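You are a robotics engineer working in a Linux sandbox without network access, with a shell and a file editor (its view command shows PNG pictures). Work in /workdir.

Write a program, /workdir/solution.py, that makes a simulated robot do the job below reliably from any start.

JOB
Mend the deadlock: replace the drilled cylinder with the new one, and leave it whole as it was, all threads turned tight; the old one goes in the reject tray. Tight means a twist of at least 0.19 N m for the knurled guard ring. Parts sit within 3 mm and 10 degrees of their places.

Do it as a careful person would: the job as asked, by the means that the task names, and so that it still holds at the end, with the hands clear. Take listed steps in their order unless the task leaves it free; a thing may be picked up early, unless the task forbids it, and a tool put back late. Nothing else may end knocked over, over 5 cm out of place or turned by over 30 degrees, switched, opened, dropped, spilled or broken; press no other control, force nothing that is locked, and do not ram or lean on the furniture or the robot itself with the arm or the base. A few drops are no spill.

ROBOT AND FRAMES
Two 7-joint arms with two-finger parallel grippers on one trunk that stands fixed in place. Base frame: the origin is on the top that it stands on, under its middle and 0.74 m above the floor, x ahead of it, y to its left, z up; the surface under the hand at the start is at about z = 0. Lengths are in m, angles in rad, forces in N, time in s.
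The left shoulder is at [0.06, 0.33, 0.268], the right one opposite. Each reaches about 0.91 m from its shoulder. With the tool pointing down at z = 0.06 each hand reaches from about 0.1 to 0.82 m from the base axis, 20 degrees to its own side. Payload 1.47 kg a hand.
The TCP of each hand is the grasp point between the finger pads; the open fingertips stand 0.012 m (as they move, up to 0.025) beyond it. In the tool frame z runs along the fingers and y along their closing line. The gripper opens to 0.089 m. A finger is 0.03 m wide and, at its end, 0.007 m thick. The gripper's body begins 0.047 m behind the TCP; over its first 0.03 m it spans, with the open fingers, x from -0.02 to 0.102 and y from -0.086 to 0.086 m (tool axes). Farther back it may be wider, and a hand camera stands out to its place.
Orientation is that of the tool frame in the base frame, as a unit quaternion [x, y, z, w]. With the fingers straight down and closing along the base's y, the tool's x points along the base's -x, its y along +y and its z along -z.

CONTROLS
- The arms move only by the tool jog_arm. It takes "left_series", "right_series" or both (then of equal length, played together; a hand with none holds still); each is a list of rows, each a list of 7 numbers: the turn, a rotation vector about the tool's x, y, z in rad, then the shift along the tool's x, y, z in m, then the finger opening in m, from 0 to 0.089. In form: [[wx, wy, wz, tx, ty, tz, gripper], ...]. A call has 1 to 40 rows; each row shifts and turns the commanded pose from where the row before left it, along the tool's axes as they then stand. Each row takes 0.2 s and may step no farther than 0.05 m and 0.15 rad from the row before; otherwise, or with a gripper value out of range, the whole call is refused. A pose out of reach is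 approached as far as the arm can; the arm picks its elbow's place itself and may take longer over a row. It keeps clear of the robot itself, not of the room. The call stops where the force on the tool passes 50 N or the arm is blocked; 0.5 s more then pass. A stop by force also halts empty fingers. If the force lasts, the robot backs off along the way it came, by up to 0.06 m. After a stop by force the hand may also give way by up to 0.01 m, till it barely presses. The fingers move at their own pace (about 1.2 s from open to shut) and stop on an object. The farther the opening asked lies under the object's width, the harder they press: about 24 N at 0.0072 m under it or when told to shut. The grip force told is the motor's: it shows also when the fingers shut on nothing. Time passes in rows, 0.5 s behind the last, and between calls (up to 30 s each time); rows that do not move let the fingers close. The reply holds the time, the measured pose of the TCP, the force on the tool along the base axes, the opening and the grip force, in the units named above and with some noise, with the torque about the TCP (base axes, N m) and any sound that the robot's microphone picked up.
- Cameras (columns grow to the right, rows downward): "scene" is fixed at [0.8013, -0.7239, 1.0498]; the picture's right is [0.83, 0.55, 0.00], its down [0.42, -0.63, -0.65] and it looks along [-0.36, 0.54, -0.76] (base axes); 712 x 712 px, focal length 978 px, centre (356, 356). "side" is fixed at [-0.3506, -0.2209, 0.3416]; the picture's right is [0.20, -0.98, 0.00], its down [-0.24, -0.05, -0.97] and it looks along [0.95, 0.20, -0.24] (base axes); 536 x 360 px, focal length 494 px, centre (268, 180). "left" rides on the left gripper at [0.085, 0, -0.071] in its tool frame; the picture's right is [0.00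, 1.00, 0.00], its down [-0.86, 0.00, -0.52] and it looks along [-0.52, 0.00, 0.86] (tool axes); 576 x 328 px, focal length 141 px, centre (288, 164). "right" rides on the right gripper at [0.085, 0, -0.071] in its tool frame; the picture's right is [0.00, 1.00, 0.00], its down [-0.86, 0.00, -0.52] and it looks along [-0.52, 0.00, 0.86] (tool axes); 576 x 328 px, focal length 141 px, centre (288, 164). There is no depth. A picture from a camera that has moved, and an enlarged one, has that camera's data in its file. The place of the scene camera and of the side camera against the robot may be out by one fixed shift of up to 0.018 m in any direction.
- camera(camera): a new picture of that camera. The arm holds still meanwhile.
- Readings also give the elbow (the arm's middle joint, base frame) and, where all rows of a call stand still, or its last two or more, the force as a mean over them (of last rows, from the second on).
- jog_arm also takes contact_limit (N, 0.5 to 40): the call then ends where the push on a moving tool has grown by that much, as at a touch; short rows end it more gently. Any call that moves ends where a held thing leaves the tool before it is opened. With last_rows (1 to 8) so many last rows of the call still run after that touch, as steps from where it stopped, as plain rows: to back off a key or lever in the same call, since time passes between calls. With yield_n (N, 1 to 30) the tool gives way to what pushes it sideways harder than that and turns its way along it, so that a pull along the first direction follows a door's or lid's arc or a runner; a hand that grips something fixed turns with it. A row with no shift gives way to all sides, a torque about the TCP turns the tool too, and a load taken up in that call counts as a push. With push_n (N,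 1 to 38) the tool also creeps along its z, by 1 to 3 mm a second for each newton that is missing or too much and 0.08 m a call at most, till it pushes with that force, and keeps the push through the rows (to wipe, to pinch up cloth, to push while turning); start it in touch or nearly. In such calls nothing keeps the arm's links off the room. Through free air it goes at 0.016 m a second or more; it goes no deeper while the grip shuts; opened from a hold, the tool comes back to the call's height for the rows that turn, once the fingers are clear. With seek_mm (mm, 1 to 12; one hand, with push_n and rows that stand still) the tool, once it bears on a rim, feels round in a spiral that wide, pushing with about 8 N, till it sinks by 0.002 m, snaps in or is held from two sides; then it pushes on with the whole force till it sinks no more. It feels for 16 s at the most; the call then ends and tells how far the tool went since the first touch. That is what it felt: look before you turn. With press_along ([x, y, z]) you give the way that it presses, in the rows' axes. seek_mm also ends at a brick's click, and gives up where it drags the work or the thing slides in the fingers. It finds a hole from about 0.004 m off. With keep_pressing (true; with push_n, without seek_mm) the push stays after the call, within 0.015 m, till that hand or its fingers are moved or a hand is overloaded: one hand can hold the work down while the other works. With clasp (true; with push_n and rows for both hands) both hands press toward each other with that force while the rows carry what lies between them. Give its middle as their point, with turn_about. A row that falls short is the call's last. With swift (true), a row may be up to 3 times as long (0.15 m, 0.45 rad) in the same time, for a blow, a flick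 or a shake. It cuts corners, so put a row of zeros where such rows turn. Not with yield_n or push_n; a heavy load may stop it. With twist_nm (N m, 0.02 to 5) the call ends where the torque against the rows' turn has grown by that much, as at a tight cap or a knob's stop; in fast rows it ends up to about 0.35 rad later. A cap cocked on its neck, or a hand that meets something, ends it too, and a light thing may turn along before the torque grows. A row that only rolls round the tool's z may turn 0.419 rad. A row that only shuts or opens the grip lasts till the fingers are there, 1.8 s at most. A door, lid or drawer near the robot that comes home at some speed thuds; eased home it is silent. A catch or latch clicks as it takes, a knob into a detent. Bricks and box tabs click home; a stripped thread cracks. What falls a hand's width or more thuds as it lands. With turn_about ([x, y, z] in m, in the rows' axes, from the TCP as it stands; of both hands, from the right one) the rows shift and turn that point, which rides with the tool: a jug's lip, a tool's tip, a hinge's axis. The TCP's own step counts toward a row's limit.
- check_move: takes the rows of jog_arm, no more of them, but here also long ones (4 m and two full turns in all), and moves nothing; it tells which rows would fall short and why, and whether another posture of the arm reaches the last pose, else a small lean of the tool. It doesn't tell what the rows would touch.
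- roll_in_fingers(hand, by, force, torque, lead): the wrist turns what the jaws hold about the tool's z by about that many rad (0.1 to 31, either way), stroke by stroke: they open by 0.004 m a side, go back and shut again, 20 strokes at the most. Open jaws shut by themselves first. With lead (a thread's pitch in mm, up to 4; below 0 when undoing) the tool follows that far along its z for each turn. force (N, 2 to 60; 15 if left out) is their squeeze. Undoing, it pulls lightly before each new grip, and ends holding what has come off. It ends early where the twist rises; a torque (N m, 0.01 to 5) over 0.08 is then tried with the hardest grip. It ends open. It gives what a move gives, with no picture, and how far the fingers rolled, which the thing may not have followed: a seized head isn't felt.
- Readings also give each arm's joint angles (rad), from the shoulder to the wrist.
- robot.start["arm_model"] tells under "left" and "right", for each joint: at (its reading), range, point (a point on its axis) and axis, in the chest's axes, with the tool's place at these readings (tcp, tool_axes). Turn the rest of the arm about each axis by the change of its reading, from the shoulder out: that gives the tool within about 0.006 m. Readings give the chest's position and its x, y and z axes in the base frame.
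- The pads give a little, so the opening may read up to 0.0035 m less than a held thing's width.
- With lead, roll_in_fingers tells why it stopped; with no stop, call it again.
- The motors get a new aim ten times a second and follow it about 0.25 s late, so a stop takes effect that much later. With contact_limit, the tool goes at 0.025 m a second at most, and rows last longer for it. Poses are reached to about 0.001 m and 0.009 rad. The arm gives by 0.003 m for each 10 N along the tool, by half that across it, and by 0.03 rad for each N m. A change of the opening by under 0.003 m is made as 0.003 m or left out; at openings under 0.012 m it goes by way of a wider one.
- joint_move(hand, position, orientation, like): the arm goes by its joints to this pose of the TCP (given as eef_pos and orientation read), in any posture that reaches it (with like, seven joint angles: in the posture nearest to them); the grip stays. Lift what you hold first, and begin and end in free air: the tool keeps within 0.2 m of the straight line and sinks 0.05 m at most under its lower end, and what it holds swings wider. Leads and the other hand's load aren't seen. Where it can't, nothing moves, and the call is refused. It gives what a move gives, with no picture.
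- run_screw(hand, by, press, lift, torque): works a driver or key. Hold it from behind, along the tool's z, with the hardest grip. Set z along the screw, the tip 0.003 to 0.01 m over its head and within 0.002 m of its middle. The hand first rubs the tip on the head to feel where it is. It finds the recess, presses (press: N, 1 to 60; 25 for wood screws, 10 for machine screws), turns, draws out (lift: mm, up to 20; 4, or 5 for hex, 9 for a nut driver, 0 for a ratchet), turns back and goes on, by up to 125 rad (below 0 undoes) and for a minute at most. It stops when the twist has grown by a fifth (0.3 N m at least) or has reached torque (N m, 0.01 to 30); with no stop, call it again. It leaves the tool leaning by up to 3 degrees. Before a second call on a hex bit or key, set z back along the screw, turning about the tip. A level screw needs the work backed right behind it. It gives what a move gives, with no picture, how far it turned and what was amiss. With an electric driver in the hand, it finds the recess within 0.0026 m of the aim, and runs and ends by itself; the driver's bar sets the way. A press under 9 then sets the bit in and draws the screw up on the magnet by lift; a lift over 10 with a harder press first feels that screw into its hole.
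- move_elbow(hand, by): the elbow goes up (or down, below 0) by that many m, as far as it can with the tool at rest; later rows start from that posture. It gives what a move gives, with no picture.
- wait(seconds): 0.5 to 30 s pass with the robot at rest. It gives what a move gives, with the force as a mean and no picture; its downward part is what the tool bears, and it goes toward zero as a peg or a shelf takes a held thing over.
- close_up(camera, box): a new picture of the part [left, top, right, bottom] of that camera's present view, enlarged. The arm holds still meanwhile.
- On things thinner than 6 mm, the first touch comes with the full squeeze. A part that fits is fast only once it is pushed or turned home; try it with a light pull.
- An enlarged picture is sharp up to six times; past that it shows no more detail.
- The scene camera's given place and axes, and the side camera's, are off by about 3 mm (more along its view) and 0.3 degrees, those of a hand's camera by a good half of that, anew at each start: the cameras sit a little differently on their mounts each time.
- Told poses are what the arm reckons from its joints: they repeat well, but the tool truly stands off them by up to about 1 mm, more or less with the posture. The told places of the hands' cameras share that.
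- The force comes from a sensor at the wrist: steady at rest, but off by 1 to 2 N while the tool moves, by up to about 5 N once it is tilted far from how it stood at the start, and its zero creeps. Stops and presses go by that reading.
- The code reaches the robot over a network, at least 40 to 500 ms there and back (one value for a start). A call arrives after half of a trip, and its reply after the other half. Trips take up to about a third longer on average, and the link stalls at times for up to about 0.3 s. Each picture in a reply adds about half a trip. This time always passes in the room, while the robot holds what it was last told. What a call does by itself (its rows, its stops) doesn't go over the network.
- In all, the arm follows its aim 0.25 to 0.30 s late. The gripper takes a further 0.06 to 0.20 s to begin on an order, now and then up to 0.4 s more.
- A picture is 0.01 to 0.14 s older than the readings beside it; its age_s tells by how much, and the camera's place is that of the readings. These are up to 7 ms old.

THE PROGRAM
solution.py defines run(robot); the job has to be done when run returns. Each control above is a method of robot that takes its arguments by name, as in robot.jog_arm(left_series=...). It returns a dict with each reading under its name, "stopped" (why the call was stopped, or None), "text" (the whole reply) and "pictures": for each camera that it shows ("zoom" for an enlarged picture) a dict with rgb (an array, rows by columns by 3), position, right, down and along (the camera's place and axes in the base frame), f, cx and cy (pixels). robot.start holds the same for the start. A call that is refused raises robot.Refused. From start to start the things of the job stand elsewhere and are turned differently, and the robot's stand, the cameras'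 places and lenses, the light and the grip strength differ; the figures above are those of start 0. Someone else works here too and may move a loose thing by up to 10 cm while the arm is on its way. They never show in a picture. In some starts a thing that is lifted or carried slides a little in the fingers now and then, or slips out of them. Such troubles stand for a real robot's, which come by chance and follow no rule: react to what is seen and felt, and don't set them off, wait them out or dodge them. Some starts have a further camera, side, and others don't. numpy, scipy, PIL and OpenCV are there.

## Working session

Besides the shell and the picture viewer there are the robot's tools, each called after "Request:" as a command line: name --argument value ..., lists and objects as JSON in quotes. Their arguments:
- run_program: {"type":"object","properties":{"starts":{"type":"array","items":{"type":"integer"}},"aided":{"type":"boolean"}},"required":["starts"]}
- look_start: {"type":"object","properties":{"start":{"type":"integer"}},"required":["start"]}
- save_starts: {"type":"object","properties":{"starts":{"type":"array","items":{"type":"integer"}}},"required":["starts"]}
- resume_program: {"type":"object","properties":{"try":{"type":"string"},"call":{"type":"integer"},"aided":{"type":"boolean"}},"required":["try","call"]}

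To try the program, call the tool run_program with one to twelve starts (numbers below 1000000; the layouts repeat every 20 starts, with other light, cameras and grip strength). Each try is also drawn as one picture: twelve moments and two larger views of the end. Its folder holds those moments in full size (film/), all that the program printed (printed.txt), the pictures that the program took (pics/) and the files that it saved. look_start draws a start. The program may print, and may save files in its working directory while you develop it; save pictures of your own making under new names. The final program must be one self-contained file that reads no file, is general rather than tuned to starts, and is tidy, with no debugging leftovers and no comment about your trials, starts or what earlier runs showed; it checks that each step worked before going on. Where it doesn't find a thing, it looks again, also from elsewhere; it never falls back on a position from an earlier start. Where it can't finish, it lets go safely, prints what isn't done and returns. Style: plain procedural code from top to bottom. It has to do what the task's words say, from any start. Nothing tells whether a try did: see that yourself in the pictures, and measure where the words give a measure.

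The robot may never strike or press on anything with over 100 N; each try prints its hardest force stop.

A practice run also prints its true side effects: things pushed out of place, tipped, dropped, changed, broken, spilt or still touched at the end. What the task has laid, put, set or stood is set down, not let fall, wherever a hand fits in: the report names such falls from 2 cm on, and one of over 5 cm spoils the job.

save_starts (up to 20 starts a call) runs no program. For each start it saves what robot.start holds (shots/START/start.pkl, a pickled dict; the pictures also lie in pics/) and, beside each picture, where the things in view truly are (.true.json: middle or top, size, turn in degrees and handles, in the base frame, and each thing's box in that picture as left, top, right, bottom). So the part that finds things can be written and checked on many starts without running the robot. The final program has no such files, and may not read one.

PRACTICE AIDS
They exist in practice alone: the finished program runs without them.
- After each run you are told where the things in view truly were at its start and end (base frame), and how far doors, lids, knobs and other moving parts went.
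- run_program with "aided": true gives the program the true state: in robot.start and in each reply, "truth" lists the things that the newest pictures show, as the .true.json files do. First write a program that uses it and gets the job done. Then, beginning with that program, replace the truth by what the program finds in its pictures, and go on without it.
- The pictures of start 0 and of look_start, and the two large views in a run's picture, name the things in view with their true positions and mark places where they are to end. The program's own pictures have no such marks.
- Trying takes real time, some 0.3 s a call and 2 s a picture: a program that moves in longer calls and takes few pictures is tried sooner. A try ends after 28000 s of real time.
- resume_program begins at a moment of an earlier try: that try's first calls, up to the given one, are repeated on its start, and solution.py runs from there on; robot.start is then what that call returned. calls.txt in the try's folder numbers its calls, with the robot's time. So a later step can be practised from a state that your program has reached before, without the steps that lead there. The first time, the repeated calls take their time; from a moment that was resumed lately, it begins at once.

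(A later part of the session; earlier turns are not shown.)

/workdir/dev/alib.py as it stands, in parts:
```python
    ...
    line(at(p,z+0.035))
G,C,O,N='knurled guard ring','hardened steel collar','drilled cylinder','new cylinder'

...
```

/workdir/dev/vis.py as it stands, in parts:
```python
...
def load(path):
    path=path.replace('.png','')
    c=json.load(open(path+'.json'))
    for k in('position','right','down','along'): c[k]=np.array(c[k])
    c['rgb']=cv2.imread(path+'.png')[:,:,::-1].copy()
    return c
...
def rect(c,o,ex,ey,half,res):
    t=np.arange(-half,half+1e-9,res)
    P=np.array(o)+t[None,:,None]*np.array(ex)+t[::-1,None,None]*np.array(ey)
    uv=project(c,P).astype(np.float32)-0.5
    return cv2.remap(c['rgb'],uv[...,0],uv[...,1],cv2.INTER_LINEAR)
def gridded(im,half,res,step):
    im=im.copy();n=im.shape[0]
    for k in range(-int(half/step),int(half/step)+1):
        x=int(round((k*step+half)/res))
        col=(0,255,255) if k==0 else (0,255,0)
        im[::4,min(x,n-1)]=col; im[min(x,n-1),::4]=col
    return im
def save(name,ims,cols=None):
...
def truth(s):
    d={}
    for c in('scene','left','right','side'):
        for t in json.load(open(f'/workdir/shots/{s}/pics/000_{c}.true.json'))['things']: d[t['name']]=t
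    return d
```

View /workdir/pics/m.png

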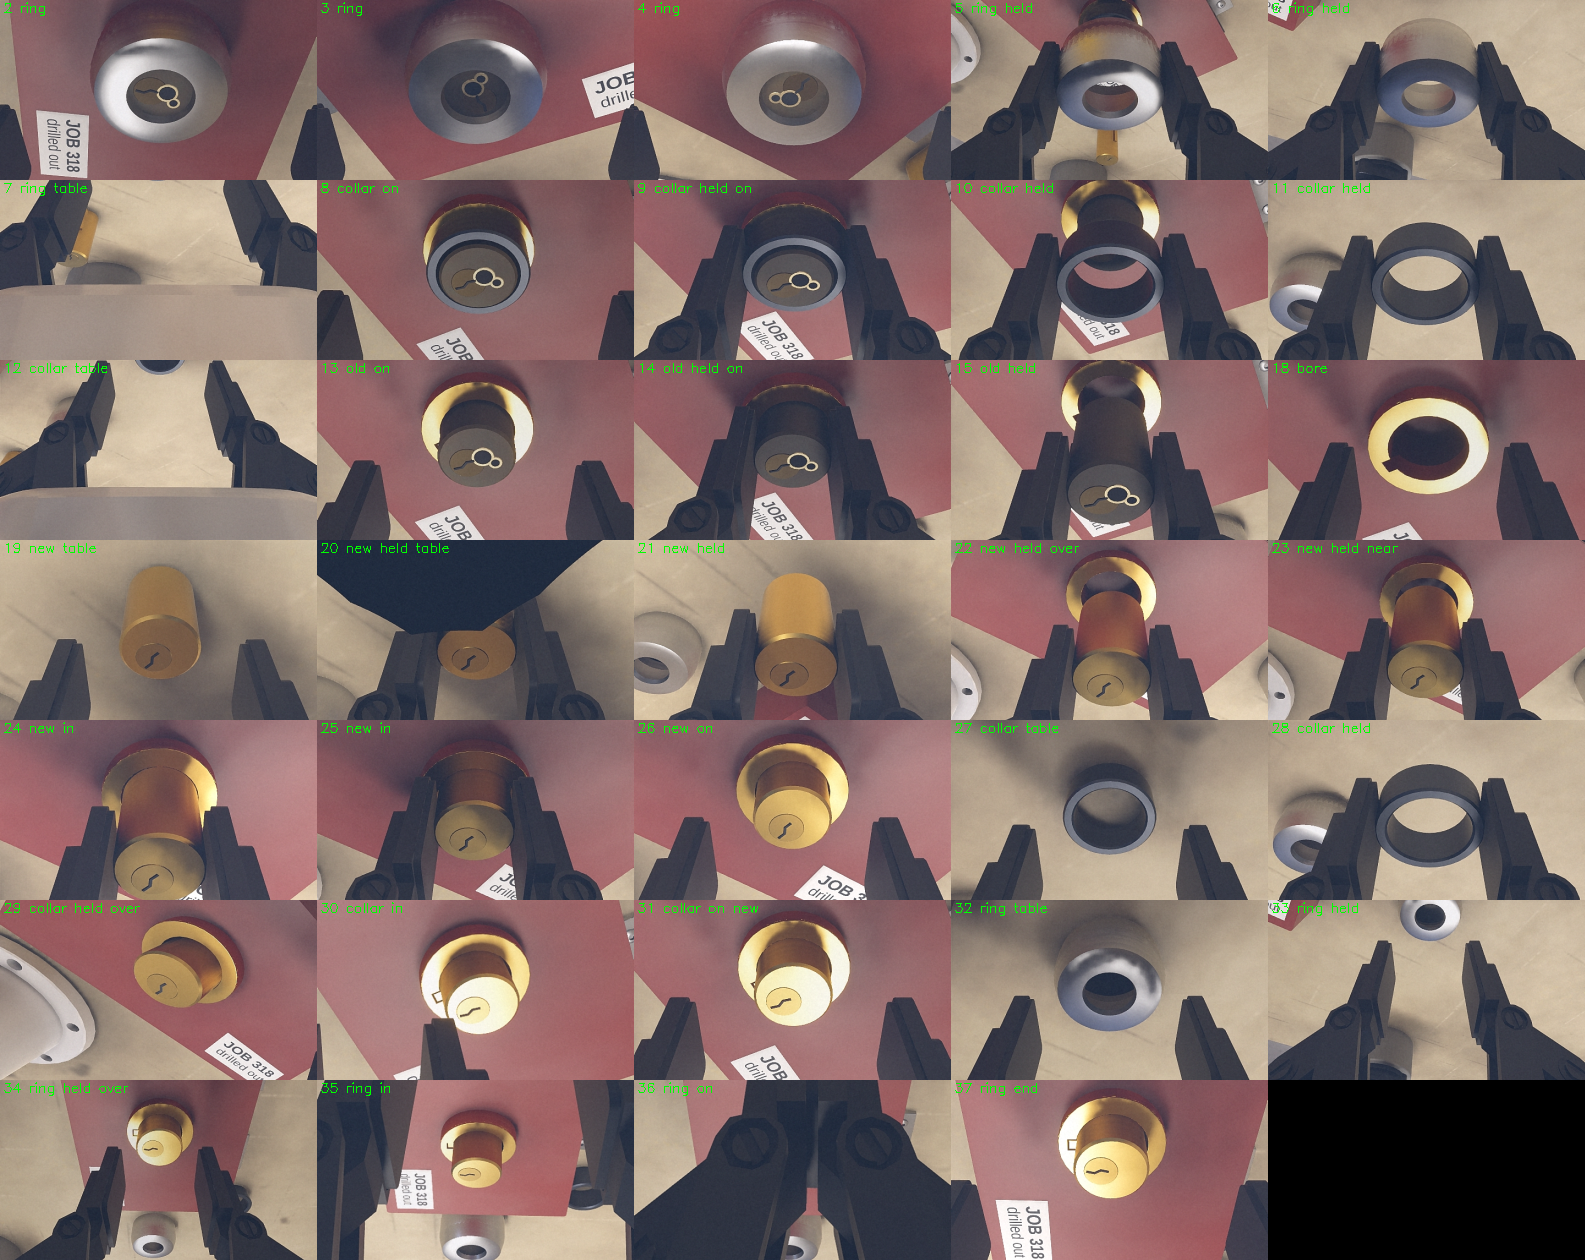

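```bash
cd /workdir && for s in 5 8 14 0; do echo == $s; python - <<E
import re
t=[]
for l in open('runs/008_start$s/printed.txt'):
    m=re.search(r'wrist_torque: \[(.*?)\]',l); w=re.search(r'grip_width: ([\d.]+)',l); z=re.search(r'eef_pos: \[(.*?)\]',l)
    if l.startswith('tighten'): t.append('%s:%s/%s'%(l.split()[1],m.group(1).split(',')[2].strip(),w.group(1)[3:]))
    elif l.startswith('look ring'):
        if t: print(' '.join(t)); t=[]
        print(l[:14],re.findall(r"\('knurled.*?\)",l))
    elif l.startswith('stroke'): print('  stroke',m.group(1),z.group(1).split(',')[2],w.group(1),re.search(r'joint angles: \[(.*?)\]',l).group(1).split(',')[6],'STOP' if 'stopped' in l else '',end=';')
E
done; ls runs/007_start12/pics | head -8; sed -n '/^{/p' runs/008_start5/printed.txt
```

```text
== 5
look ring [('n ["('knurled', [0.283, -0.283, 0.059], -45.0, 0)"]
look ring [('n ["('knurled', [0.283, -0.283, 0.059], -45.0, 0)"]
look ring [('n ["('knurled', [0.283, -0.283, 0.059], -45.0, 0)"]
  stroke -0.06, 0.02, -0.04  0.0694 0.0547  -2.131 ;  stroke -0.04, 0.06, -0.05  0.0705 0.056  -2.121 ;  stroke 0.04, 0.0, -0.05  0.0716 0.0563  -2.128 ;  stroke -0.02, 0.07, -0.05  0.0725 0.0563  -2.128 ;  stroke -0.05, 0.05, 0.01  0.0722 0.0547  -2.11 ;look ring held ["('knurled', [0.283, -0.283, 0.101], -172.0, 1)"]
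look ring in [ ["('knurled', [0.283, -0.283, 0.068], -171.0, 1)"]
  stroke -0.08, 0.05, 0.0  0.0768 0.0547  1.871 ;  stroke -0.09, 0.08, -0.03  0.0751 0.056  1.874 ;  stroke -0.23, -0.17, -0.02  0.0762 0.0563  1.874 ;  stroke -0.22, -0.02, 0.05  0.0754 0.0563  1.878 ;  stroke 0.07, 0.39, -0.02  0.0753 0.0547  1.878 ;  stroke -0.11, 0.09, 0.03  0.0765 0.0547  -1.944 STOP;look ring on [ ["('knurled', [0.283, -0.283, 0.059], -61.0, 0)"]
2.100:0.26/547 2.072:0.27/547 2.037:0.27/547 2.010:0.26/547 1.978:0.15/547 1.948:0.31/547 1.918:0.35/547 1.891:0.31/547 1.870:0.55/547 1.847:0.82/553 1.813:0.69/556 1.781:0.64/56 1.745:0.62/56 1.715:0.49/563
look ring on [ ["('knurled', [0.283, -0.283, 0.059], -75.0, 0)"]
== 8
look ring [('n ["('knurled', [0.354, -0.283, 0.059], -45.0, 0)"]
look ring [('n ["('knurled', [0.354, -0.283, 0.059], -45.0, 0)"]
look ring [('n ["('knurled', [0.354, -0.283, 0.059], -45.0, 0)"]
  stroke -0.15, -0.18, -0.06  0.0708 0.0549  -2.311 ;  stroke -0.02, 0.02, -0.05  0.0719 0.0555  -2.286 ;  stroke 0.22, -0.13, -0.04  0.0725 0.0564  -2.276 ;  stroke 0.17, -0.15, -0.05  0.0737 0.0564  -2.276 ;  stroke 0.01, 0.0, 0.0  0.0741 0.0561  -2.262 ;look ring held ["('knurled', [0.354, -0.283, 0.1], -167.0, 0)"]
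look ring in [ ["('knurled', [0.354, -0.283, 0.063], -166.0, 0)"]
  stroke 0.08, 0.08, -0.05  0.0737 0.0561  2.04 ;  stroke 0.12, 0.2, -0.04  0.0732 0.0564  2.025 ;  stroke -0.03, -0.17, 0.0  0.0736 0.0564  2.028 ;  stroke 0.14, 0.21, 0.01  0.0737 0.0555  2.046 ;  stroke 0.0, 0.02, -0.18  0.0746 0.0549  -2.129 STOP;look ring on [ ["('knurled', [0.354, -0.283, 0.059], -152.0, 0)"]
2.153:0.23/549 2.119:0.27/549 2.088:0.29/549 2.059:0.31/549 2.031:0.31/549 1.999:0.33/549 1.972:0.33/549 1.942:0.35/549 1.912:0.34/549 1.897:0.87/549 1.868:0.87/552 1.842:0.87/555 1.804:0.79/555 1.772:0.63/561
look ring on [ ["('knurled', [0.354, -0.283, 0.059], -167.0, 0)"]
== 14
look ring [('n ["('knurled', [0.2, 0.15, 0.059], -90.0, 0)"]
look ring [('n ["('knurled', [0.2, 0.15, 0.059], -90.0, 0)"]
look ring [('n ["('knurled', [0.2, 0.15, 0.059], -90.0, 0)"]
  stroke 0.22, 0.0, -0.03  0.0691 0.0564  1.892 ;  stroke 0.11, -0.03, -0.04  0.0698 0.056  1.883 ;  stroke 0.12, 0.3, -0.02  0.0703 0.0547  1.871 ;  stroke 0.03, 0.23, 0.01  0.0743 0.0557  1.869 ;  stroke 0.03, 0.0, -0.01  0.0741 0.0564  1.869 ;look ring held ["('knurled', [0.2, 0.15, 0.1], 143.0, 1)"]
look ring in [ ["('knurled', [0.201, 0.149, 0.068], 142.0, 0)"]
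  stroke 0.02, -0.03, -0.01  0.0784 0.0564  -2.119 ;  stroke -0.35, -0.08, 0.02  0.0779 0.0547  -2.112 ;  stroke -0.16, -0.16, 0.03  0.078 0.056  -2.129 ;  stroke 0.2, -0.19, 0.01  0.078 0.0564  -2.129 ;  stroke 0.24, -0.21, -0.06  0.078 0.0564  -2.133 ;  stroke 0.1, 0.27, -0.17  0.079 0.056  1.703 STOP;look ring on [ ["('knurled', [0.2, 0.15, 0.059], -101.0, 0)"]
2.099:0.14/557 2.071:0.09/553 2.038:0.05/547 2.015:0.17/547 1.983:0.16/547 1.954:0.18/547 1.925:0.05/547 1.893:0.22/547 1.869:0.26/547 1.835:0.29/547 1.813:0.23/547 1.782:0.19/547 1.754:0.33/547 1.721:0.23/547
look ring on [ ["('knurled', [0.2, 0.15, 0.059], -118.0, 0)"]
== 0
look ring [('n ["('knurled', [0.45, -0.05, 0.059], 0.0, 0)"]
look ring [('n ["('knurled', [0.45, -0.05, 0.059], 0.0, 0)"]
look ring [('n ["('knurled', [0.45, -0.05, 0.059], 0.0, 0)"]
  stroke 0.14, -0.09, -0.03  0.0699 0.0563  -2.492 ;  stroke 0.04, -0.07, -0.05  0.0708 0.0563  -2.48 ;  stroke 0.02, 0.0, -0.05  0.0723 0.0563  -2.484 ;  stroke 0.0, 0.0, -0.04  0.0736 0.0549  -2.47 ;  stroke 0.11, -0.1, -0.01  0.0738 0.0556  -2.463 ;look ring held ["('knurled', [0.45, -0.05, 0.101], -123.0, 1)"]
look ring in [ ["('knurled', [0.45, -0.05, 0.063], -123.0, 0)"]
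  stroke 0.1, 0.03, -0.04  0.0736 0.0549  1.684 ;  stroke 0.1, -0.22, 0.04  0.0735 0.056  1.7 ;  stroke 0.0, -0.1, 0.04  0.0729 0.0563  1.702 ;  stroke 0.02, -0.1, 0.04  0.0728 0.0563  1.693 ;  stroke 0.05, -0.05, -0.16  0.0743 0.056  -2.288 STOP;look ring on [ ["('knurled', [0.45, -0.05, 0.059], -104.0, 0)"]
2.102:0.17/56 2.071:0.2/56 2.038:0.22/56 2.012:0.24/56 1.979:0.26/56 1.949:0.27/56 1.924:0.26/556 1.890:0.12/556 1.860:0.06/553 1.831:0.12/549 1.805:0.33/549 1.775:0.35/549 1.747:0.35/549 1.713:0.35/549
look ring on [ ["('knurled', [0.45, -0.05, 0.059], -121.0, 0)"]
000_left.json
000_left.png
000_right.json
000_right.png
000_scene.json
000_scene.png
000_side.json
000_side.png
{'jog_arm': [78, 963.3771059513092, 246.0], 'camera': [8, 9.651866912841797, 0], 'close_up': [7, 8.848618030548096, 0]} 1798451319.2104902 982.171418428421
```

```bash
cd /workdir && cat > dev/see.py <<'E'
import itertools
import cv2
import numpy as np

# Round parts, about their middles: rims of the upper face (radius, height), body radius, half height.
RING = dict(name='guard ring', rims=[(0.0128, 0.0145), (0.0245, 0.0145)], radius=0.0282, half=0.0145)
COLLAR = dict(name='collar', rims=[(0.0157, 0.0075), (0.0192, 0.0075)], radius=0.020, half=0.0075)
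OLD = dict(name='old cylinder', rims=[(0.0135, 0.020)], radius=0.0145, half=0.020)
NEW = dict(name='new cylinder', rims=[(0.0135, 0.020)], radius=0.0145, half=0.020)

def unit(angle):
    return np.stack([np.cos(angle), np.sin(angle), 0 * angle], -1)

def project(view, points):
    d = np.asarray(points, float) - view['position']
    scale = view['f'] / np.maximum(d @ view['along'], 1e-3)
    return np.stack([view['cx'] + scale * (d @ view['right']), view['cy'] + scale * (d @ view['down'])], -1) - 0.5

def sample(image, pixels, outside=0.0):
    flat = np.clip(pixels, -9, 9999).reshape(-1, pixels.shape[-2], 2).astype(np.float32)
    found = np.concatenate([cv2.remap(image, flat[i:i + 30000], None, cv2.INTER_LINEAR, borderValue=(outside,) * 4)
                            for i in range(0, len(flat), 30000)])
    return found.reshape(pixels.shape[:-1] + image.shape[2:])

def prepare(picture):
    view = {key: np.array(picture[key], float) for key in ('position', 'right', 'down', 'along', 'f', 'cx', 'cy')}
    view['log'] = np.log(np.asarray(picture['rgb'], np.float32) + 20)
    soft = cv2.GaussianBlur(view['log'], (0, 0), 1.2)
    gx, gy = cv2.Sobel(soft, -1, 1, 0), cv2.Sobel(soft, -1, 0, 1)
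    a, b = (gx * gx - gy * gy).sum(2), 2 * (gx * gy).sum(2)
    power = np.hypot(a, b)
    across = np.arctan2(b, a) / 2
    step = np.dstack([np.cos(across), np.sin(across)])
    grid = np.indices(power.shape)[::-1].transpose(1, 2, 0)
    crest = (power >= sample(power, grid + step)) & (power > sample(power, grid - step))
    floor = 0.03 + 8 * np.median(power)
    view['edges'] = {0: np.dstack([a, b]) * (crest / (power + floor))[..., None]}
    return view

def edge_map(view, slack):
    level = max(1, int(round(2 * np.log2(max(slack, 1)) + 1)))
    if level not in view['edges']:
        sigma = 2 ** ((level - 1) / 2)
        wide = cv2.GaussianBlur(view['edges'][0], (0, 0), sigma) * (2.5 * sigma)
        view['edges'][level] = (wide / np.maximum(np.linalg.norm(wide, axis=2, keepdims=True), 1)).astype(np.float32)
    return view['edges'][level]

def axis_of(poses):
    return np.stack([np.sin(poses[..., 3]), np.sin(poses[..., 4]) * np.cos(poses[..., 3]), np.cos(poses[..., 4]) * np.cos(poses[..., 3])], -1)

def outline(part, poses, eye):
    if 'lines' in part:
        ends = np.array(part['lines'], float)
        t = np.linspace(0.06, 0.94, 12)[:, None, None]
        local = np.stack([(ends[:, 0] + t * (ends[:, 1] - ends[:, 0])).reshape(-1, 3), np.tile(ends[:, 1] - ends[:, 0], (12, 1))])
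        turn = poses[:, 3:4]
        world = local[:, None, :, :1] * unit(turn) + local[:, None, :, 1:2] * unit(turn + np.pi / 2) + local[:, None, :, 2:] * [0, 0, 1]
        return poses[:, None, :3] + world[0], world[1] / np.linalg.norm(world[1], axis=-1, keepdims=True)
    middle, axis = poses[:, None, :3], axis_of(poses)[:, None]
    sight = eye - middle
    rise = (sight * axis).sum(-1, keepdims=True)
    axis = axis * np.sign(rise)
    front = sight - np.abs(rise) * axis
    far = np.linalg.norm(front, axis=-1, keepdims=True)
    front /= far
    side = np.cross(axis, front)
    graze = np.arccos(np.minimum(part['radius'] / far, 1))
    around = np.linspace(0, 2 * np.pi, 32, endpoint=False)[None, :, None]
    points, ways = [], []
    for radius, height, angle in [(r, h, around) for r, h in part['rims']] + [(part['radius'], -part['half'], graze * np.linspace(-0.9, 0.9, 10)[:, None])]:
        points.append(middle + height * axis + radius * (np.cos(angle) * front + np.sin(angle) * side))
        ways.append(np.cos(angle) * side - np.sin(angle) * front)
    for sign in (-1, 1):
        heights = part['half'] * np.linspace(-0.8, 0.6, int(part['half'] / 0.003))[:, None]
        points.append(middle + heights * axis + part['radius'] * (np.cos(graze) * front + sign * np.sin(graze) * side))
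        ways.append(axis + 0 * heights)
    return np.concatenate(points, 1), np.concatenate(ways, 1)

def match(part, poses, views, slack):
    total = 0
    for view in views:
        points, ways = outline(part, poses, view['position'])
        pixels = project(view, points)
        d = project(view, points + 1e-4 * ways) - pixels
        depth = max(np.median((poses[:, :3] - view['position']) @ view['along']), 0.05)
        found = sample(edge_map(view, slack * view['f'] / depth), pixels)
        agree = found[..., 0] * (d[..., 1] ** 2 - d[..., 0] ** 2) - found[..., 1] * 2 * d[..., 0] * d[..., 1]
        total = total + np.maximum(agree / ((d * d).sum(-1) + 1e-12), 0).mean(1)
    return total / len(views)

def refine(part, pose, views, moves, step, finest):
    trials = np.array(list(itertools.product((0, -1, 1), repeat=len(moves)))) @ np.array(moves, float)
    while step > finest / 3:
        for _ in range(6):
            scores = match(part, pose + step * trials, views, max(step, finest))
            pose = pose + step * trials[np.argmax(scores)]
            if np.argmax(scores) == 0:
                break
        step /= 1.6
    return pose, scores.max()

def fit(part, poses, views, moves, step, finest, tries=4):
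    scores = np.concatenate([match(part, poses[i:i + 2000], views, step) for i in range(0, len(poses), 2000)])
    results = []
    for _ in range(tries):
        best = poses[np.argmax(scores)]
        results.append(refine(part, best, views, moves, step * 0.7, finest))
        scores[np.linalg.norm(poses[:, :3] - best[:3], axis=1) < 1.6 * step] = -1
    return sorted(results, key=lambda result: -result[1])

def spread(pose, reach, step):
    t = np.arange(-int(reach / step), int(reach / step) + 1) * step
    shifts = np.array([(x, y) + (0,) * (len(pose) - 2) for x in t for y in t if np.hypot(x, y) <= reach])
    return np.asarray(pose, float) + shifts
E
cat > dev/t3.py <<'E'
import sys,time; sys.path.insert(0,'/workdir/dev')
from see import *
import vis,pickle
np.set_printoptions(precision=2,suppress=True)
def draw(pic,part,pose,col=(0,255,0),im=None):
    v=prepare(pic); im=pic['rgb'].copy() if im is None else im
    for p in project(v,outline(part,np.array([pose]),v['position'])[0][0]): cv2.circle(im,(int(p[0]*16),int(p[1]*16)),20,col,-1,cv2.LINE_AA,4)
    return im
if __name__=='__main__':
  ims=[]
  for run,L in(('007_start12',(0.25,0.25)),('008_start5',(0.28284,-0.28284)),('008_start8',(0.35355,-0.28284)),('008_start14',(0.2,0.15)),('008_start0',(0.45,-0.05))):
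    for r in pickle.load(open(f'runs/{run}/log.pkl','rb')):
        if r['tag']=='ring':
            t=time.time(); v=prepare(r['zoom']); P=np.array([*L,0.0585,0,0]); ray=P[:3]+[0,0,0.0145]-v['position']; ray/=-ray[2]
            pose,s=fit(RING,spread(P,0.008,0.0015),[v],[[1,0,0,0,0],[0,1,0,0,0],[*(2*ray),0,0]],0.0015,0.0002)[0]
            print(run,r['R'].T@(pose-P)[:3]*1000,'%.2f %.2fs'%(s,time.time()-t))
            ims.append(draw(r['zoom'],RING,pose)[:,110:470])
  vis.save('m',ims[:8]+[np.uint8(255*np.linalg.norm(prepare(r['zoom'])['edges'][0],axis=2))[:,110:470] for r in pickle.load(open(f'runs/008_start5/log.pkl','rb')) if r['tag'] in('ring','ring held')],4)
E
python dev/t3.py
```

```text
007_start12 [ 2.09  0.53 -2.8 ] 0.51 0.15s
007_start12 [ 1.83 -0.41 -2.88] 0.44 0.13s
007_start12 [ 1.28  0.25 -3.41] 0.44 0.12s
008_start5 [-1.19 -0.51  3.22] 0.50 0.11s
008_start5 [-0.98 -0.75  3.39] 0.49 0.18s
008_start5 [-1.   -0.31  3.2 ] 0.52 0.13s
008_start8 [ 1.41  0.44 -2.23] 0.49 0.12s
008_start8 [ 1.95  1.37 -2.42] 0.47 0.11s
008_start8 [ 0.23  1.2  -2.42] 0.53 0.11s
008_start14 [ 0.22 -0.58  0.03] 0.52 0.12s
008_start14 [-0.08 -0.62  0.2 ] 0.52 0.11s
008_start14 [0.14 0.18 0.51] 0.51 0.11s
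008_start0 [ 0.82 -1.76 -0.83] 0.49 0.11s
008_start0 [ 1.87 -1.4  -1.29] 0.49 0.11s
008_start0 [ 1.73 -2.34 -1.09] 0.51 0.11s
```

View /workdir/pics/m.png

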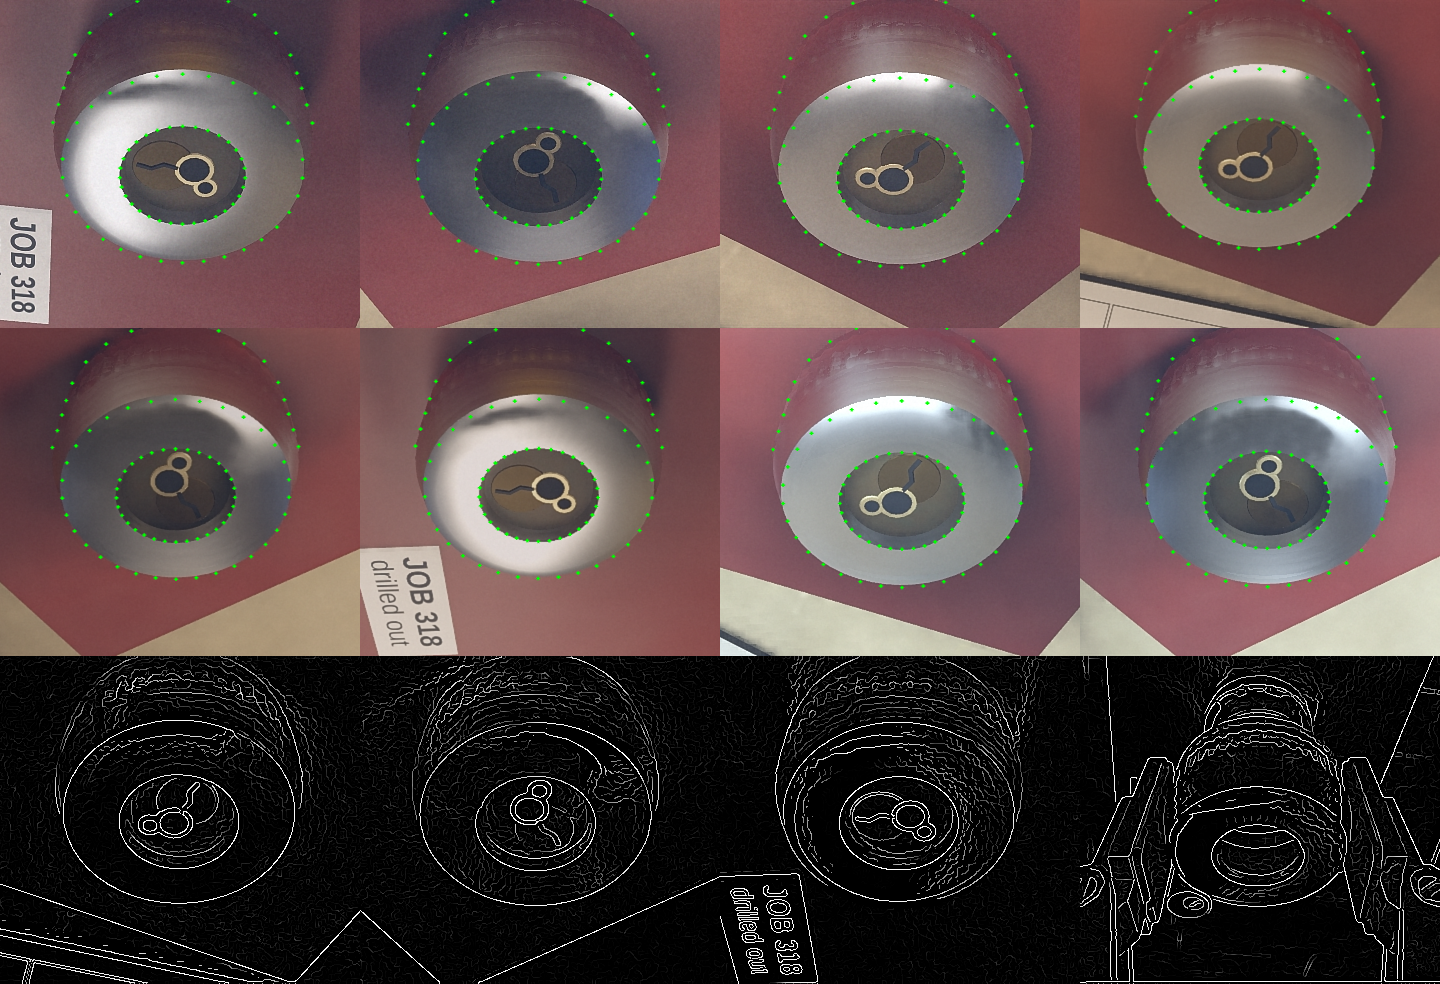

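```bash
cd /workdir && cat > dev/t4.py <<'E'
import sys,time; sys.path.insert(0,'/workdir/dev')
from see import *
import see,vis,pickle
np.set_printoptions(precision=2,suppress=True)
def circ(v,c,r,arc=(0,2*np.pi),slack=0.0002,span=0.0012):
    a0=np.arctan2(*(v['position']-c)[1::-1]); th=a0+np.linspace(*arc,90); best=np.array([c[0],c[1],r]); 
    for st in (span/4,span/10,span/30):
        g=best+st*np.array(list(itertools.product(range(-4,5),repeat=3)))
        P=np.stack([g[:,:1]+g[:,2:]*np.cos(th),g[:,1:2]+g[:,2:]*np.sin(th),c[2]+0*g[:,:1]*th],-1)
        px=project(v,P); d=project(v,P+1e-4*unit(th+np.pi/2))-px
        f=sample(edge_map(v,max(st,0.00015)*v['f']/0.13),px)
        s=np.maximum((f[...,0]*(d[...,1]**2-d[...,0]**2)-f[...,1]*2*d[...,0]*d[...,1])/(d*d).sum(-1),0).mean(1)
        best=g[np.argmax(s)]
    return best,s.max()
if __name__=='__main__':
  for run,L in(('007_start12',(0.25,0.25)),('008_start5',(0.28284,-0.28284)),('008_start8',(0.35355,-0.28284)),('008_start14',(0.2,0.15)),('008_start0',(0.45,-0.05))):
    for r in pickle.load(open(f'runs/{run}/log.pkl','rb')):
        if r['tag']=='ring':
            v=prepare(r['zoom']); c=np.array([*L,0.073])
            h,s=circ(v,c,0.0128,span=0.0025); o,s2=circ(v,np.array([h[0],h[1],0.0722]),0.0245)
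            print(run,'hole',(r['R'].T@[*(h[:2]-L),0])[:2]*1000,'r %.2f s %.2f'%(h[2]*1000,s),'outer',(r['R'].T@[*(o[:2]-h[:2]),0])[:2]*1000,'r %.2f s %.2f'%(o[2]*1000,s2),'ratio %.3f'%(o[2]/h[2]), r['R'].T@(v['position']-r['p'])*1000)
E
python dev/t4.py
```

```text
007_start12 hole [-0.32  0.5 ] r 13.26 s 0.91 outer [0.42 0.06] r 25.44 s 0.76 ratio 1.919 [ 85.5    0.12 -71.07]
007_start12 hole [-0.67 -0.4 ] r 13.26 s 0.85 outer [ 0.37 -0.  ] r 25.44 s 0.84 ratio 1.919 [ 85.27  -0.33 -71.07]
007_start12 hole [-1.57  0.28] r 13.26 s 0.85 outer [0.46 0.02] r 25.58 s 0.84 ratio 1.929 [ 84.79  -0.01 -71.02]
008_start5 hole [ 1.32 -0.53] r 12.51 s 0.88 outer [0.32 0.02] r 24.12 s 0.87 ratio 1.928 [ 85.22   0.42 -69.82]
008_start5 hole [ 1.69 -0.75] r 12.51 s 0.85 outer [ 0.31 -0.02] r 24.12 s 0.84 ratio 1.928 [ 85.37  -0.31 -70.49]
008_start5 hole [ 1.58 -0.25] r 12.43 s 0.90 outer [ 0.25 -0.01] r 24.16 s 0.67 ratio 1.944 [ 85.2    0.33 -70.38]
008_start8 hole [-0.52  0.38] r 13.18 s 0.88 outer [ 0.36 -0.01] r 25.40 s 0.85 ratio 1.928 [ 85.37   0.02 -70.3 ]
008_start8 hole [-0.15  1.41] r 13.13 s 0.89 outer [0.3  0.01] r 25.28 s 0.84 ratio 1.925 [ 85.     0.48 -70.03]
008_start8 hole [-1.83  1.24] r 13.13 s 0.90 outer [ 0.37 -0.04] r 25.48 s 0.70 ratio 1.940 [ 84.73  -0.03 -70.53]
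008_start14 hole [ 0.14 -0.55] r 12.88 s 0.90 outer [ 0.27 -0.02] r 25.02 s 0.78 ratio 1.942 [ 85.68  -0.96 -70.89]
008_start14 hole [-0.08 -0.64] r 12.88 s 0.89 outer [0.32 0.02] r 24.96 s 0.84 ratio 1.937 [ 84.81  -0.13 -70.77]
008_start14 hole [0.44 0.14] r 12.88 s 0.89 outer [ 0.31 -0.04] r 24.92 s 0.89 ratio 1.934 [ 85.36   0.53 -70.83]
008_start0 hole [ 0.1  -1.73] r 12.88 s 0.90 outer [ 0.23 -0.02] r 25.06 s 0.61 ratio 1.945 [ 84.61  -0.11 -70.4 ]
008_start0 hole [ 0.77 -1.35] r 13.05 s 0.84 outer [ 0.28 -0.02] r 25.18 s 0.77 ratio 1.930 [ 85.37   0.38 -70.29]
008_start0 hole [ 0.68 -2.36] r 13.05 s 0.90 outer [0.38 0.04] r 25.24 s 0.85 ratio 1.934 [ 85.22  -0.44 -70.6 ]
```

```bash
cd /workdir && sed -i 's/rims=\[(0.0128, 0.0145), (0.0245, 0.0145)\]/rims=[(0.013, 0.0145), (0.025, 0.0133)]/' dev/see.py && cat > dev/t5.py <<'E'
import sys,time; sys.path.insert(0,'/workdir/dev')
from t4 import *
from t3 import draw
log=pickle.load(open('runs/007_start12/log.pkl','rb'))
def frame(v):
    y=v['right']; z=-0.52*v['down']+0.86*v['along']; z/=np.linalg.norm(z); return np.stack([np.cross(y,z),y,z],1)
A=[];b=[]
for r in log:
    if r['tag']=='ring':
        v=prepare(r['zoom']); P=np.array([.25,.25,0.0585,0,0]); ray=P[:3]+[0,0,0.0145]-v['position']; ray/=-ray[2]
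        pose,s=fit(RING,spread(P,0.008,0.0015),[v],[[1,0,0,0,0],[0,1,0,0,0],[*(2*ray),0,0]],0.0015,0.0002)[0]
        A.append(np.hstack([np.eye(3)[:,:2],-frame(v)])); b.append(pose[:3]-[0,0,0.0585]); print(s)
x,res,*_=np.linalg.lstsq(np.vstack(A),np.hstack(b)); print(x*1000,(np.vstack(A)@x-np.hstack(b))*1000)
L,dl=x[:2],x[2:]
def view(i):
    r=log[i]; z=dict(r['zoom']); z['position']=z['position']+frame({k:np.array(z[k]) for k in('right','down','along')})@dl; return prepare(z),z
if __name__=='__main__':
  for i,z,rs in((8,0.068,(0.0157,0.0192)),(8,0.07,(0.0135,)),(9,0.068,(0.0157,0.0192)),(13,0.07,(0.0135,)),(14,0.07,(0.0135,)),(18,0.053,(0.015,0.0225)),(13,0.053,(0.0225,)),(26,0.07,(0.0135,)),(31,0.07,(0.0135,)),(37,0.07,(0.0135,)),(25,0.07,(0.0135,))):
    v,_=view(i)
    for r0 in rs:
        o,s=circ(v,np.array([*L,z]),r0,span=0.0009); print(i,log[i]['tag'],(frame(v).T@[*(o[:2]-L),0])[:2]*1000,'r %.2f s %.2f'%(o[2]*1000,s))
  ims=[]
  for i,z in((8,0.068),(26,0.07),(31,0.07),(18,0.053),(37,0.07),(13,0.07)):
    v,zz=view(i); ims.append(vis.gridded(vis.rect(zz,[*L,z],[0,-1,0],[1,0,0],0.025,0.0001),0.025,0.0001,0.005))
  vis.save('m',ims,3)
E
python dev/t5.py
```

```text
0.7213220340300708
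0.7280254304412872
0.7105750866683671
[250.24 250.46  -1.13  -0.13   2.38] [-0.1  -0.03  0.08  0.07 -0.07  0.28  0.02  0.1  -0.36]
8 collar on [0.51 0.14] r 15.95 s 0.90
8 collar on [0.6  0.13] r 18.84 s 0.86
8 collar on [0.42 0.14] r 13.69 s 0.79
9 collar held on [0.71 0.05] r 15.92 s 0.87
9 collar held on [0.74 0.03] r 18.84 s 0.84
13 old on [-0.11 -0.01] r 13.69 s 0.77
14 old held on [ 0.29 -0.65] r 13.56 s 0.81
18 bore [ 0.65 -0.01] r 15.25 s 0.85
18 bore [ 0.6  -0.05] r 22.59 s 0.89
13 old on [0.62 0.15] r 22.63 s 0.64
26 new on [-0.07 -0.08] r 13.63 s 0.84
31 collar on new [ 0.33 -0.2 ] r 13.60 s 0.89
37 ring end [ 0.13 -0.25] r 13.63 s 0.87
25 new in [-0.64 -0.26] r 13.59 s 0.77
```

View /workdir/pics/m.png

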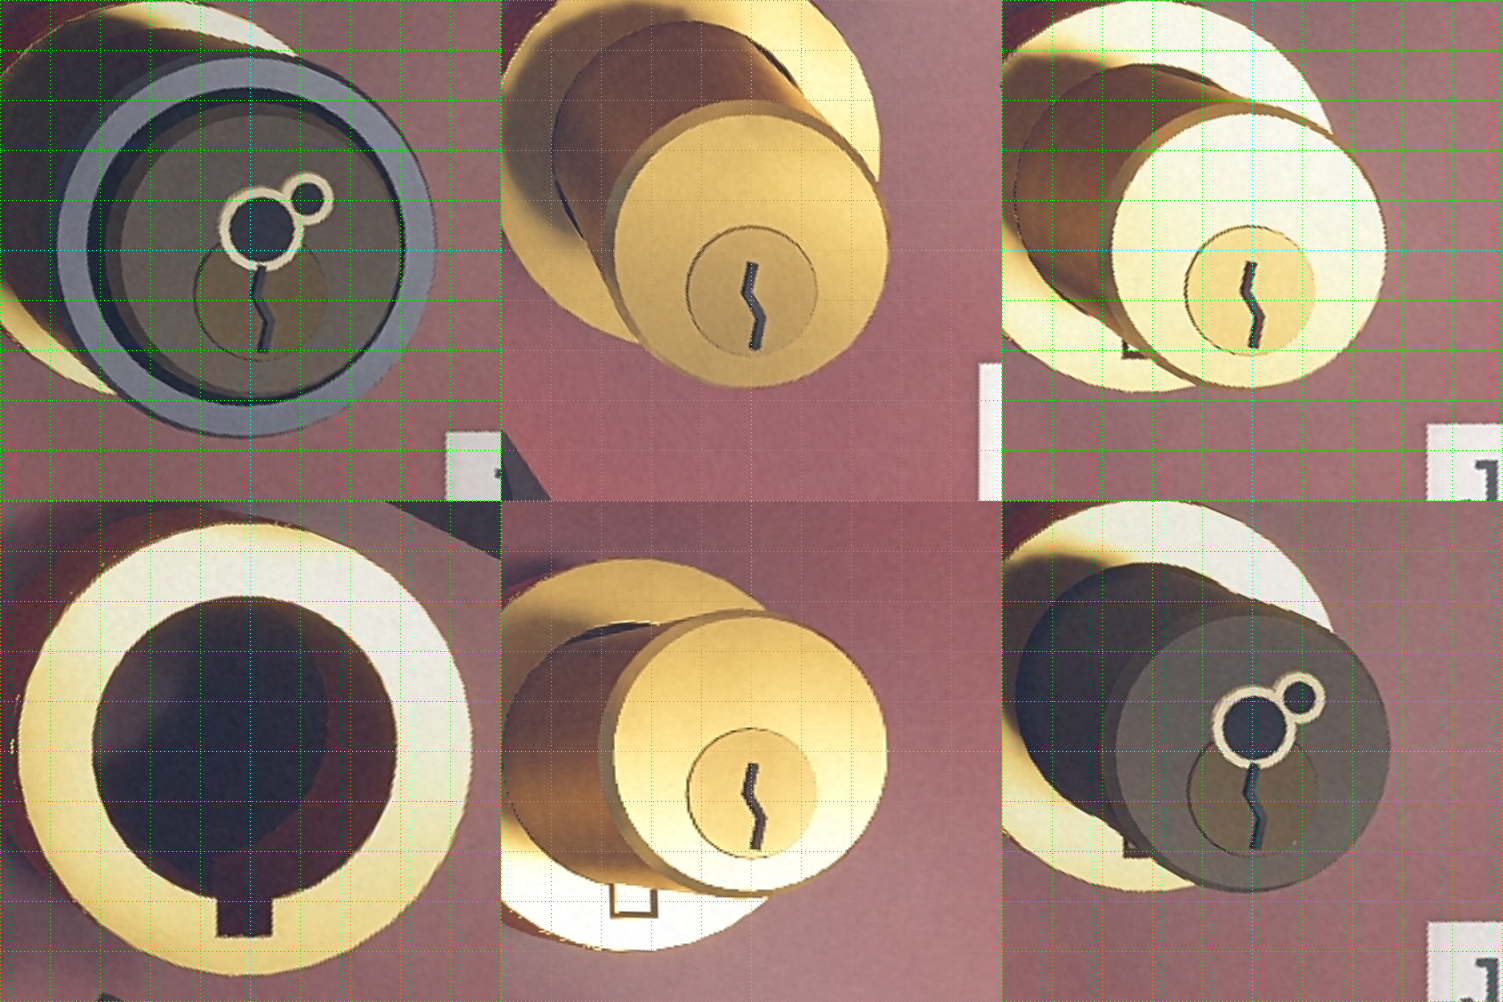

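```bash
cd /workdir && cat > dev/t6.py <<'E'
import sys; sys.path.insert(0,'/workdir/dev')
from see import *
import vis
np.set_printoptions(precision=2,suppress=True)
def views(s,cs=('left','right','scene','side')): return [prepare(vis.load(f'shots/{s}/pics/000_{c}')) for c in cs]
V={s:views(s,('left','right')) for s in range(0,20)}
def sc(lines,name,key):
    t=0
    for s in V:
        d=vis.truth(s)
        if name not in d: continue
        d=d[name]; t+=match({'lines':lines},np.array([[*d['centre'][:2],0,np.radians(d['yaw'])]]),V[s],0.003)[0]
    return t/len(V)
print('top',[(round(v,3),round(sc([[(-.21,v,.265),(.21,v,.265)],[(-.21,-.0965,0),(-.21,v,.265)],[(.21,-.0965,0),(.21,v,.265)]],'leaflet',0),2)) for v in np.arange(0.0,0.11,0.005)])
print('foot',[(round(v,3),round(sc([[(-.21,v,0),(.21,v,0)]],'leaflet',0),2)) for v in np.arange(-0.11,-0.08,0.003)])
G='knurled guard ring'
for nm,f,rng in(('u+',lambda a:[[(a,-.06,.044),(a,.06,.044)]],np.arange(.088,.102,.002)),('u-',lambda a:[[(a,-.06,.044),(a,.06,.044)]],np.arange(-.082,-.068,.002)),('v+',lambda a:[[(-.07,a,.044),(.09,a,.044)]],np.arange(.058,.072,.002)),('v-',lambda a:[[(-.07,a,.044),(.09,a,.044)]],np.arange(-.072,-.058,.002))):
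    print(nm,[(round(v,3),round(sc(f(v),G,0),2)) for v in rng])
ims=[]
for s in(0,3,7,11,13,15,17,19,24,26,31,38):
    d=vis.truth(s)[G]; y=np.radians(d['yaw'])
    best=max(('left','right'),key=lambda c:match({'lines':[[(-.075,-.065,.044),(.095,-.065,.044)],[(.095,-.06,.044),(.095,.06,.044)]]},np.array([[*d['centre'][:2],0,y]]),views(s,(c,)),0.003)[0])
    ims.append(vis.rect(vis.load(f'shots/{s}/pics/000_{best}'),[*d['centre'][:2],0.044],unit(y),unit(y+np.pi/2),0.11,0.001))
vis.save('m',ims,6)
E
python dev/t6.py | sed 's/np.float64//g'
```

```text
top [((0.0), (0.17)), ((0.005), (0.18)), ((0.01), (0.2)), ((0.015), (0.2)), ((0.02), (0.21)), ((0.025), (0.22)), ((0.03), (0.23)), ((0.035), (0.26)), ((0.04), (0.28)), ((0.045), (0.32)), ((0.05), (0.38)), ((0.055), (0.43)), ((0.06), (0.37)), ((0.065), (0.3)), ((0.07), (0.26)), ((0.075), (0.24)), ((0.08), (0.22)), ((0.085), (0.21)), ((0.09), (0.21)), ((0.095), (0.2)), ((0.1), (0.19)), ((0.105), (0.18))]
foot [((-0.11), (0.16)), ((-0.107), (0.19)), ((-0.104), (0.2)), ((-0.101), (0.26)), ((-0.098), (0.48)), ((-0.095), (0.64)), ((-0.092), (0.59)), ((-0.089), (0.46)), ((-0.086), (0.35)), ((-0.083), (0.29))]
u+ [((0.088), (0.2)), ((0.09), (0.32)), ((0.092), (0.45)), ((0.094), (0.55)), ((0.096), (0.55)), ((0.098), (0.49)), ((0.1), (0.38))]
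u- [((-0.082), (0.2)), ((-0.08), (0.28)), ((-0.078), (0.4)), ((-0.076), (0.51)), ((-0.074), (0.49)), ((-0.072), (0.35)), ((-0.07), (0.18))]
v+ [((0.058), (0.16)), ((0.06), (0.32)), ((0.062), (0.53)), ((0.064), (0.7)), ((0.066), (0.73)), ((0.068), (0.61)), ((0.07), (0.45))]
v- [((-0.072), (0.13)), ((-0.07), (0.21)), ((-0.068), (0.3)), ((-0.066), (0.33)), ((-0.064), (0.33)), ((-0.062), (0.28)), ((-0.06), (0.22))]
```

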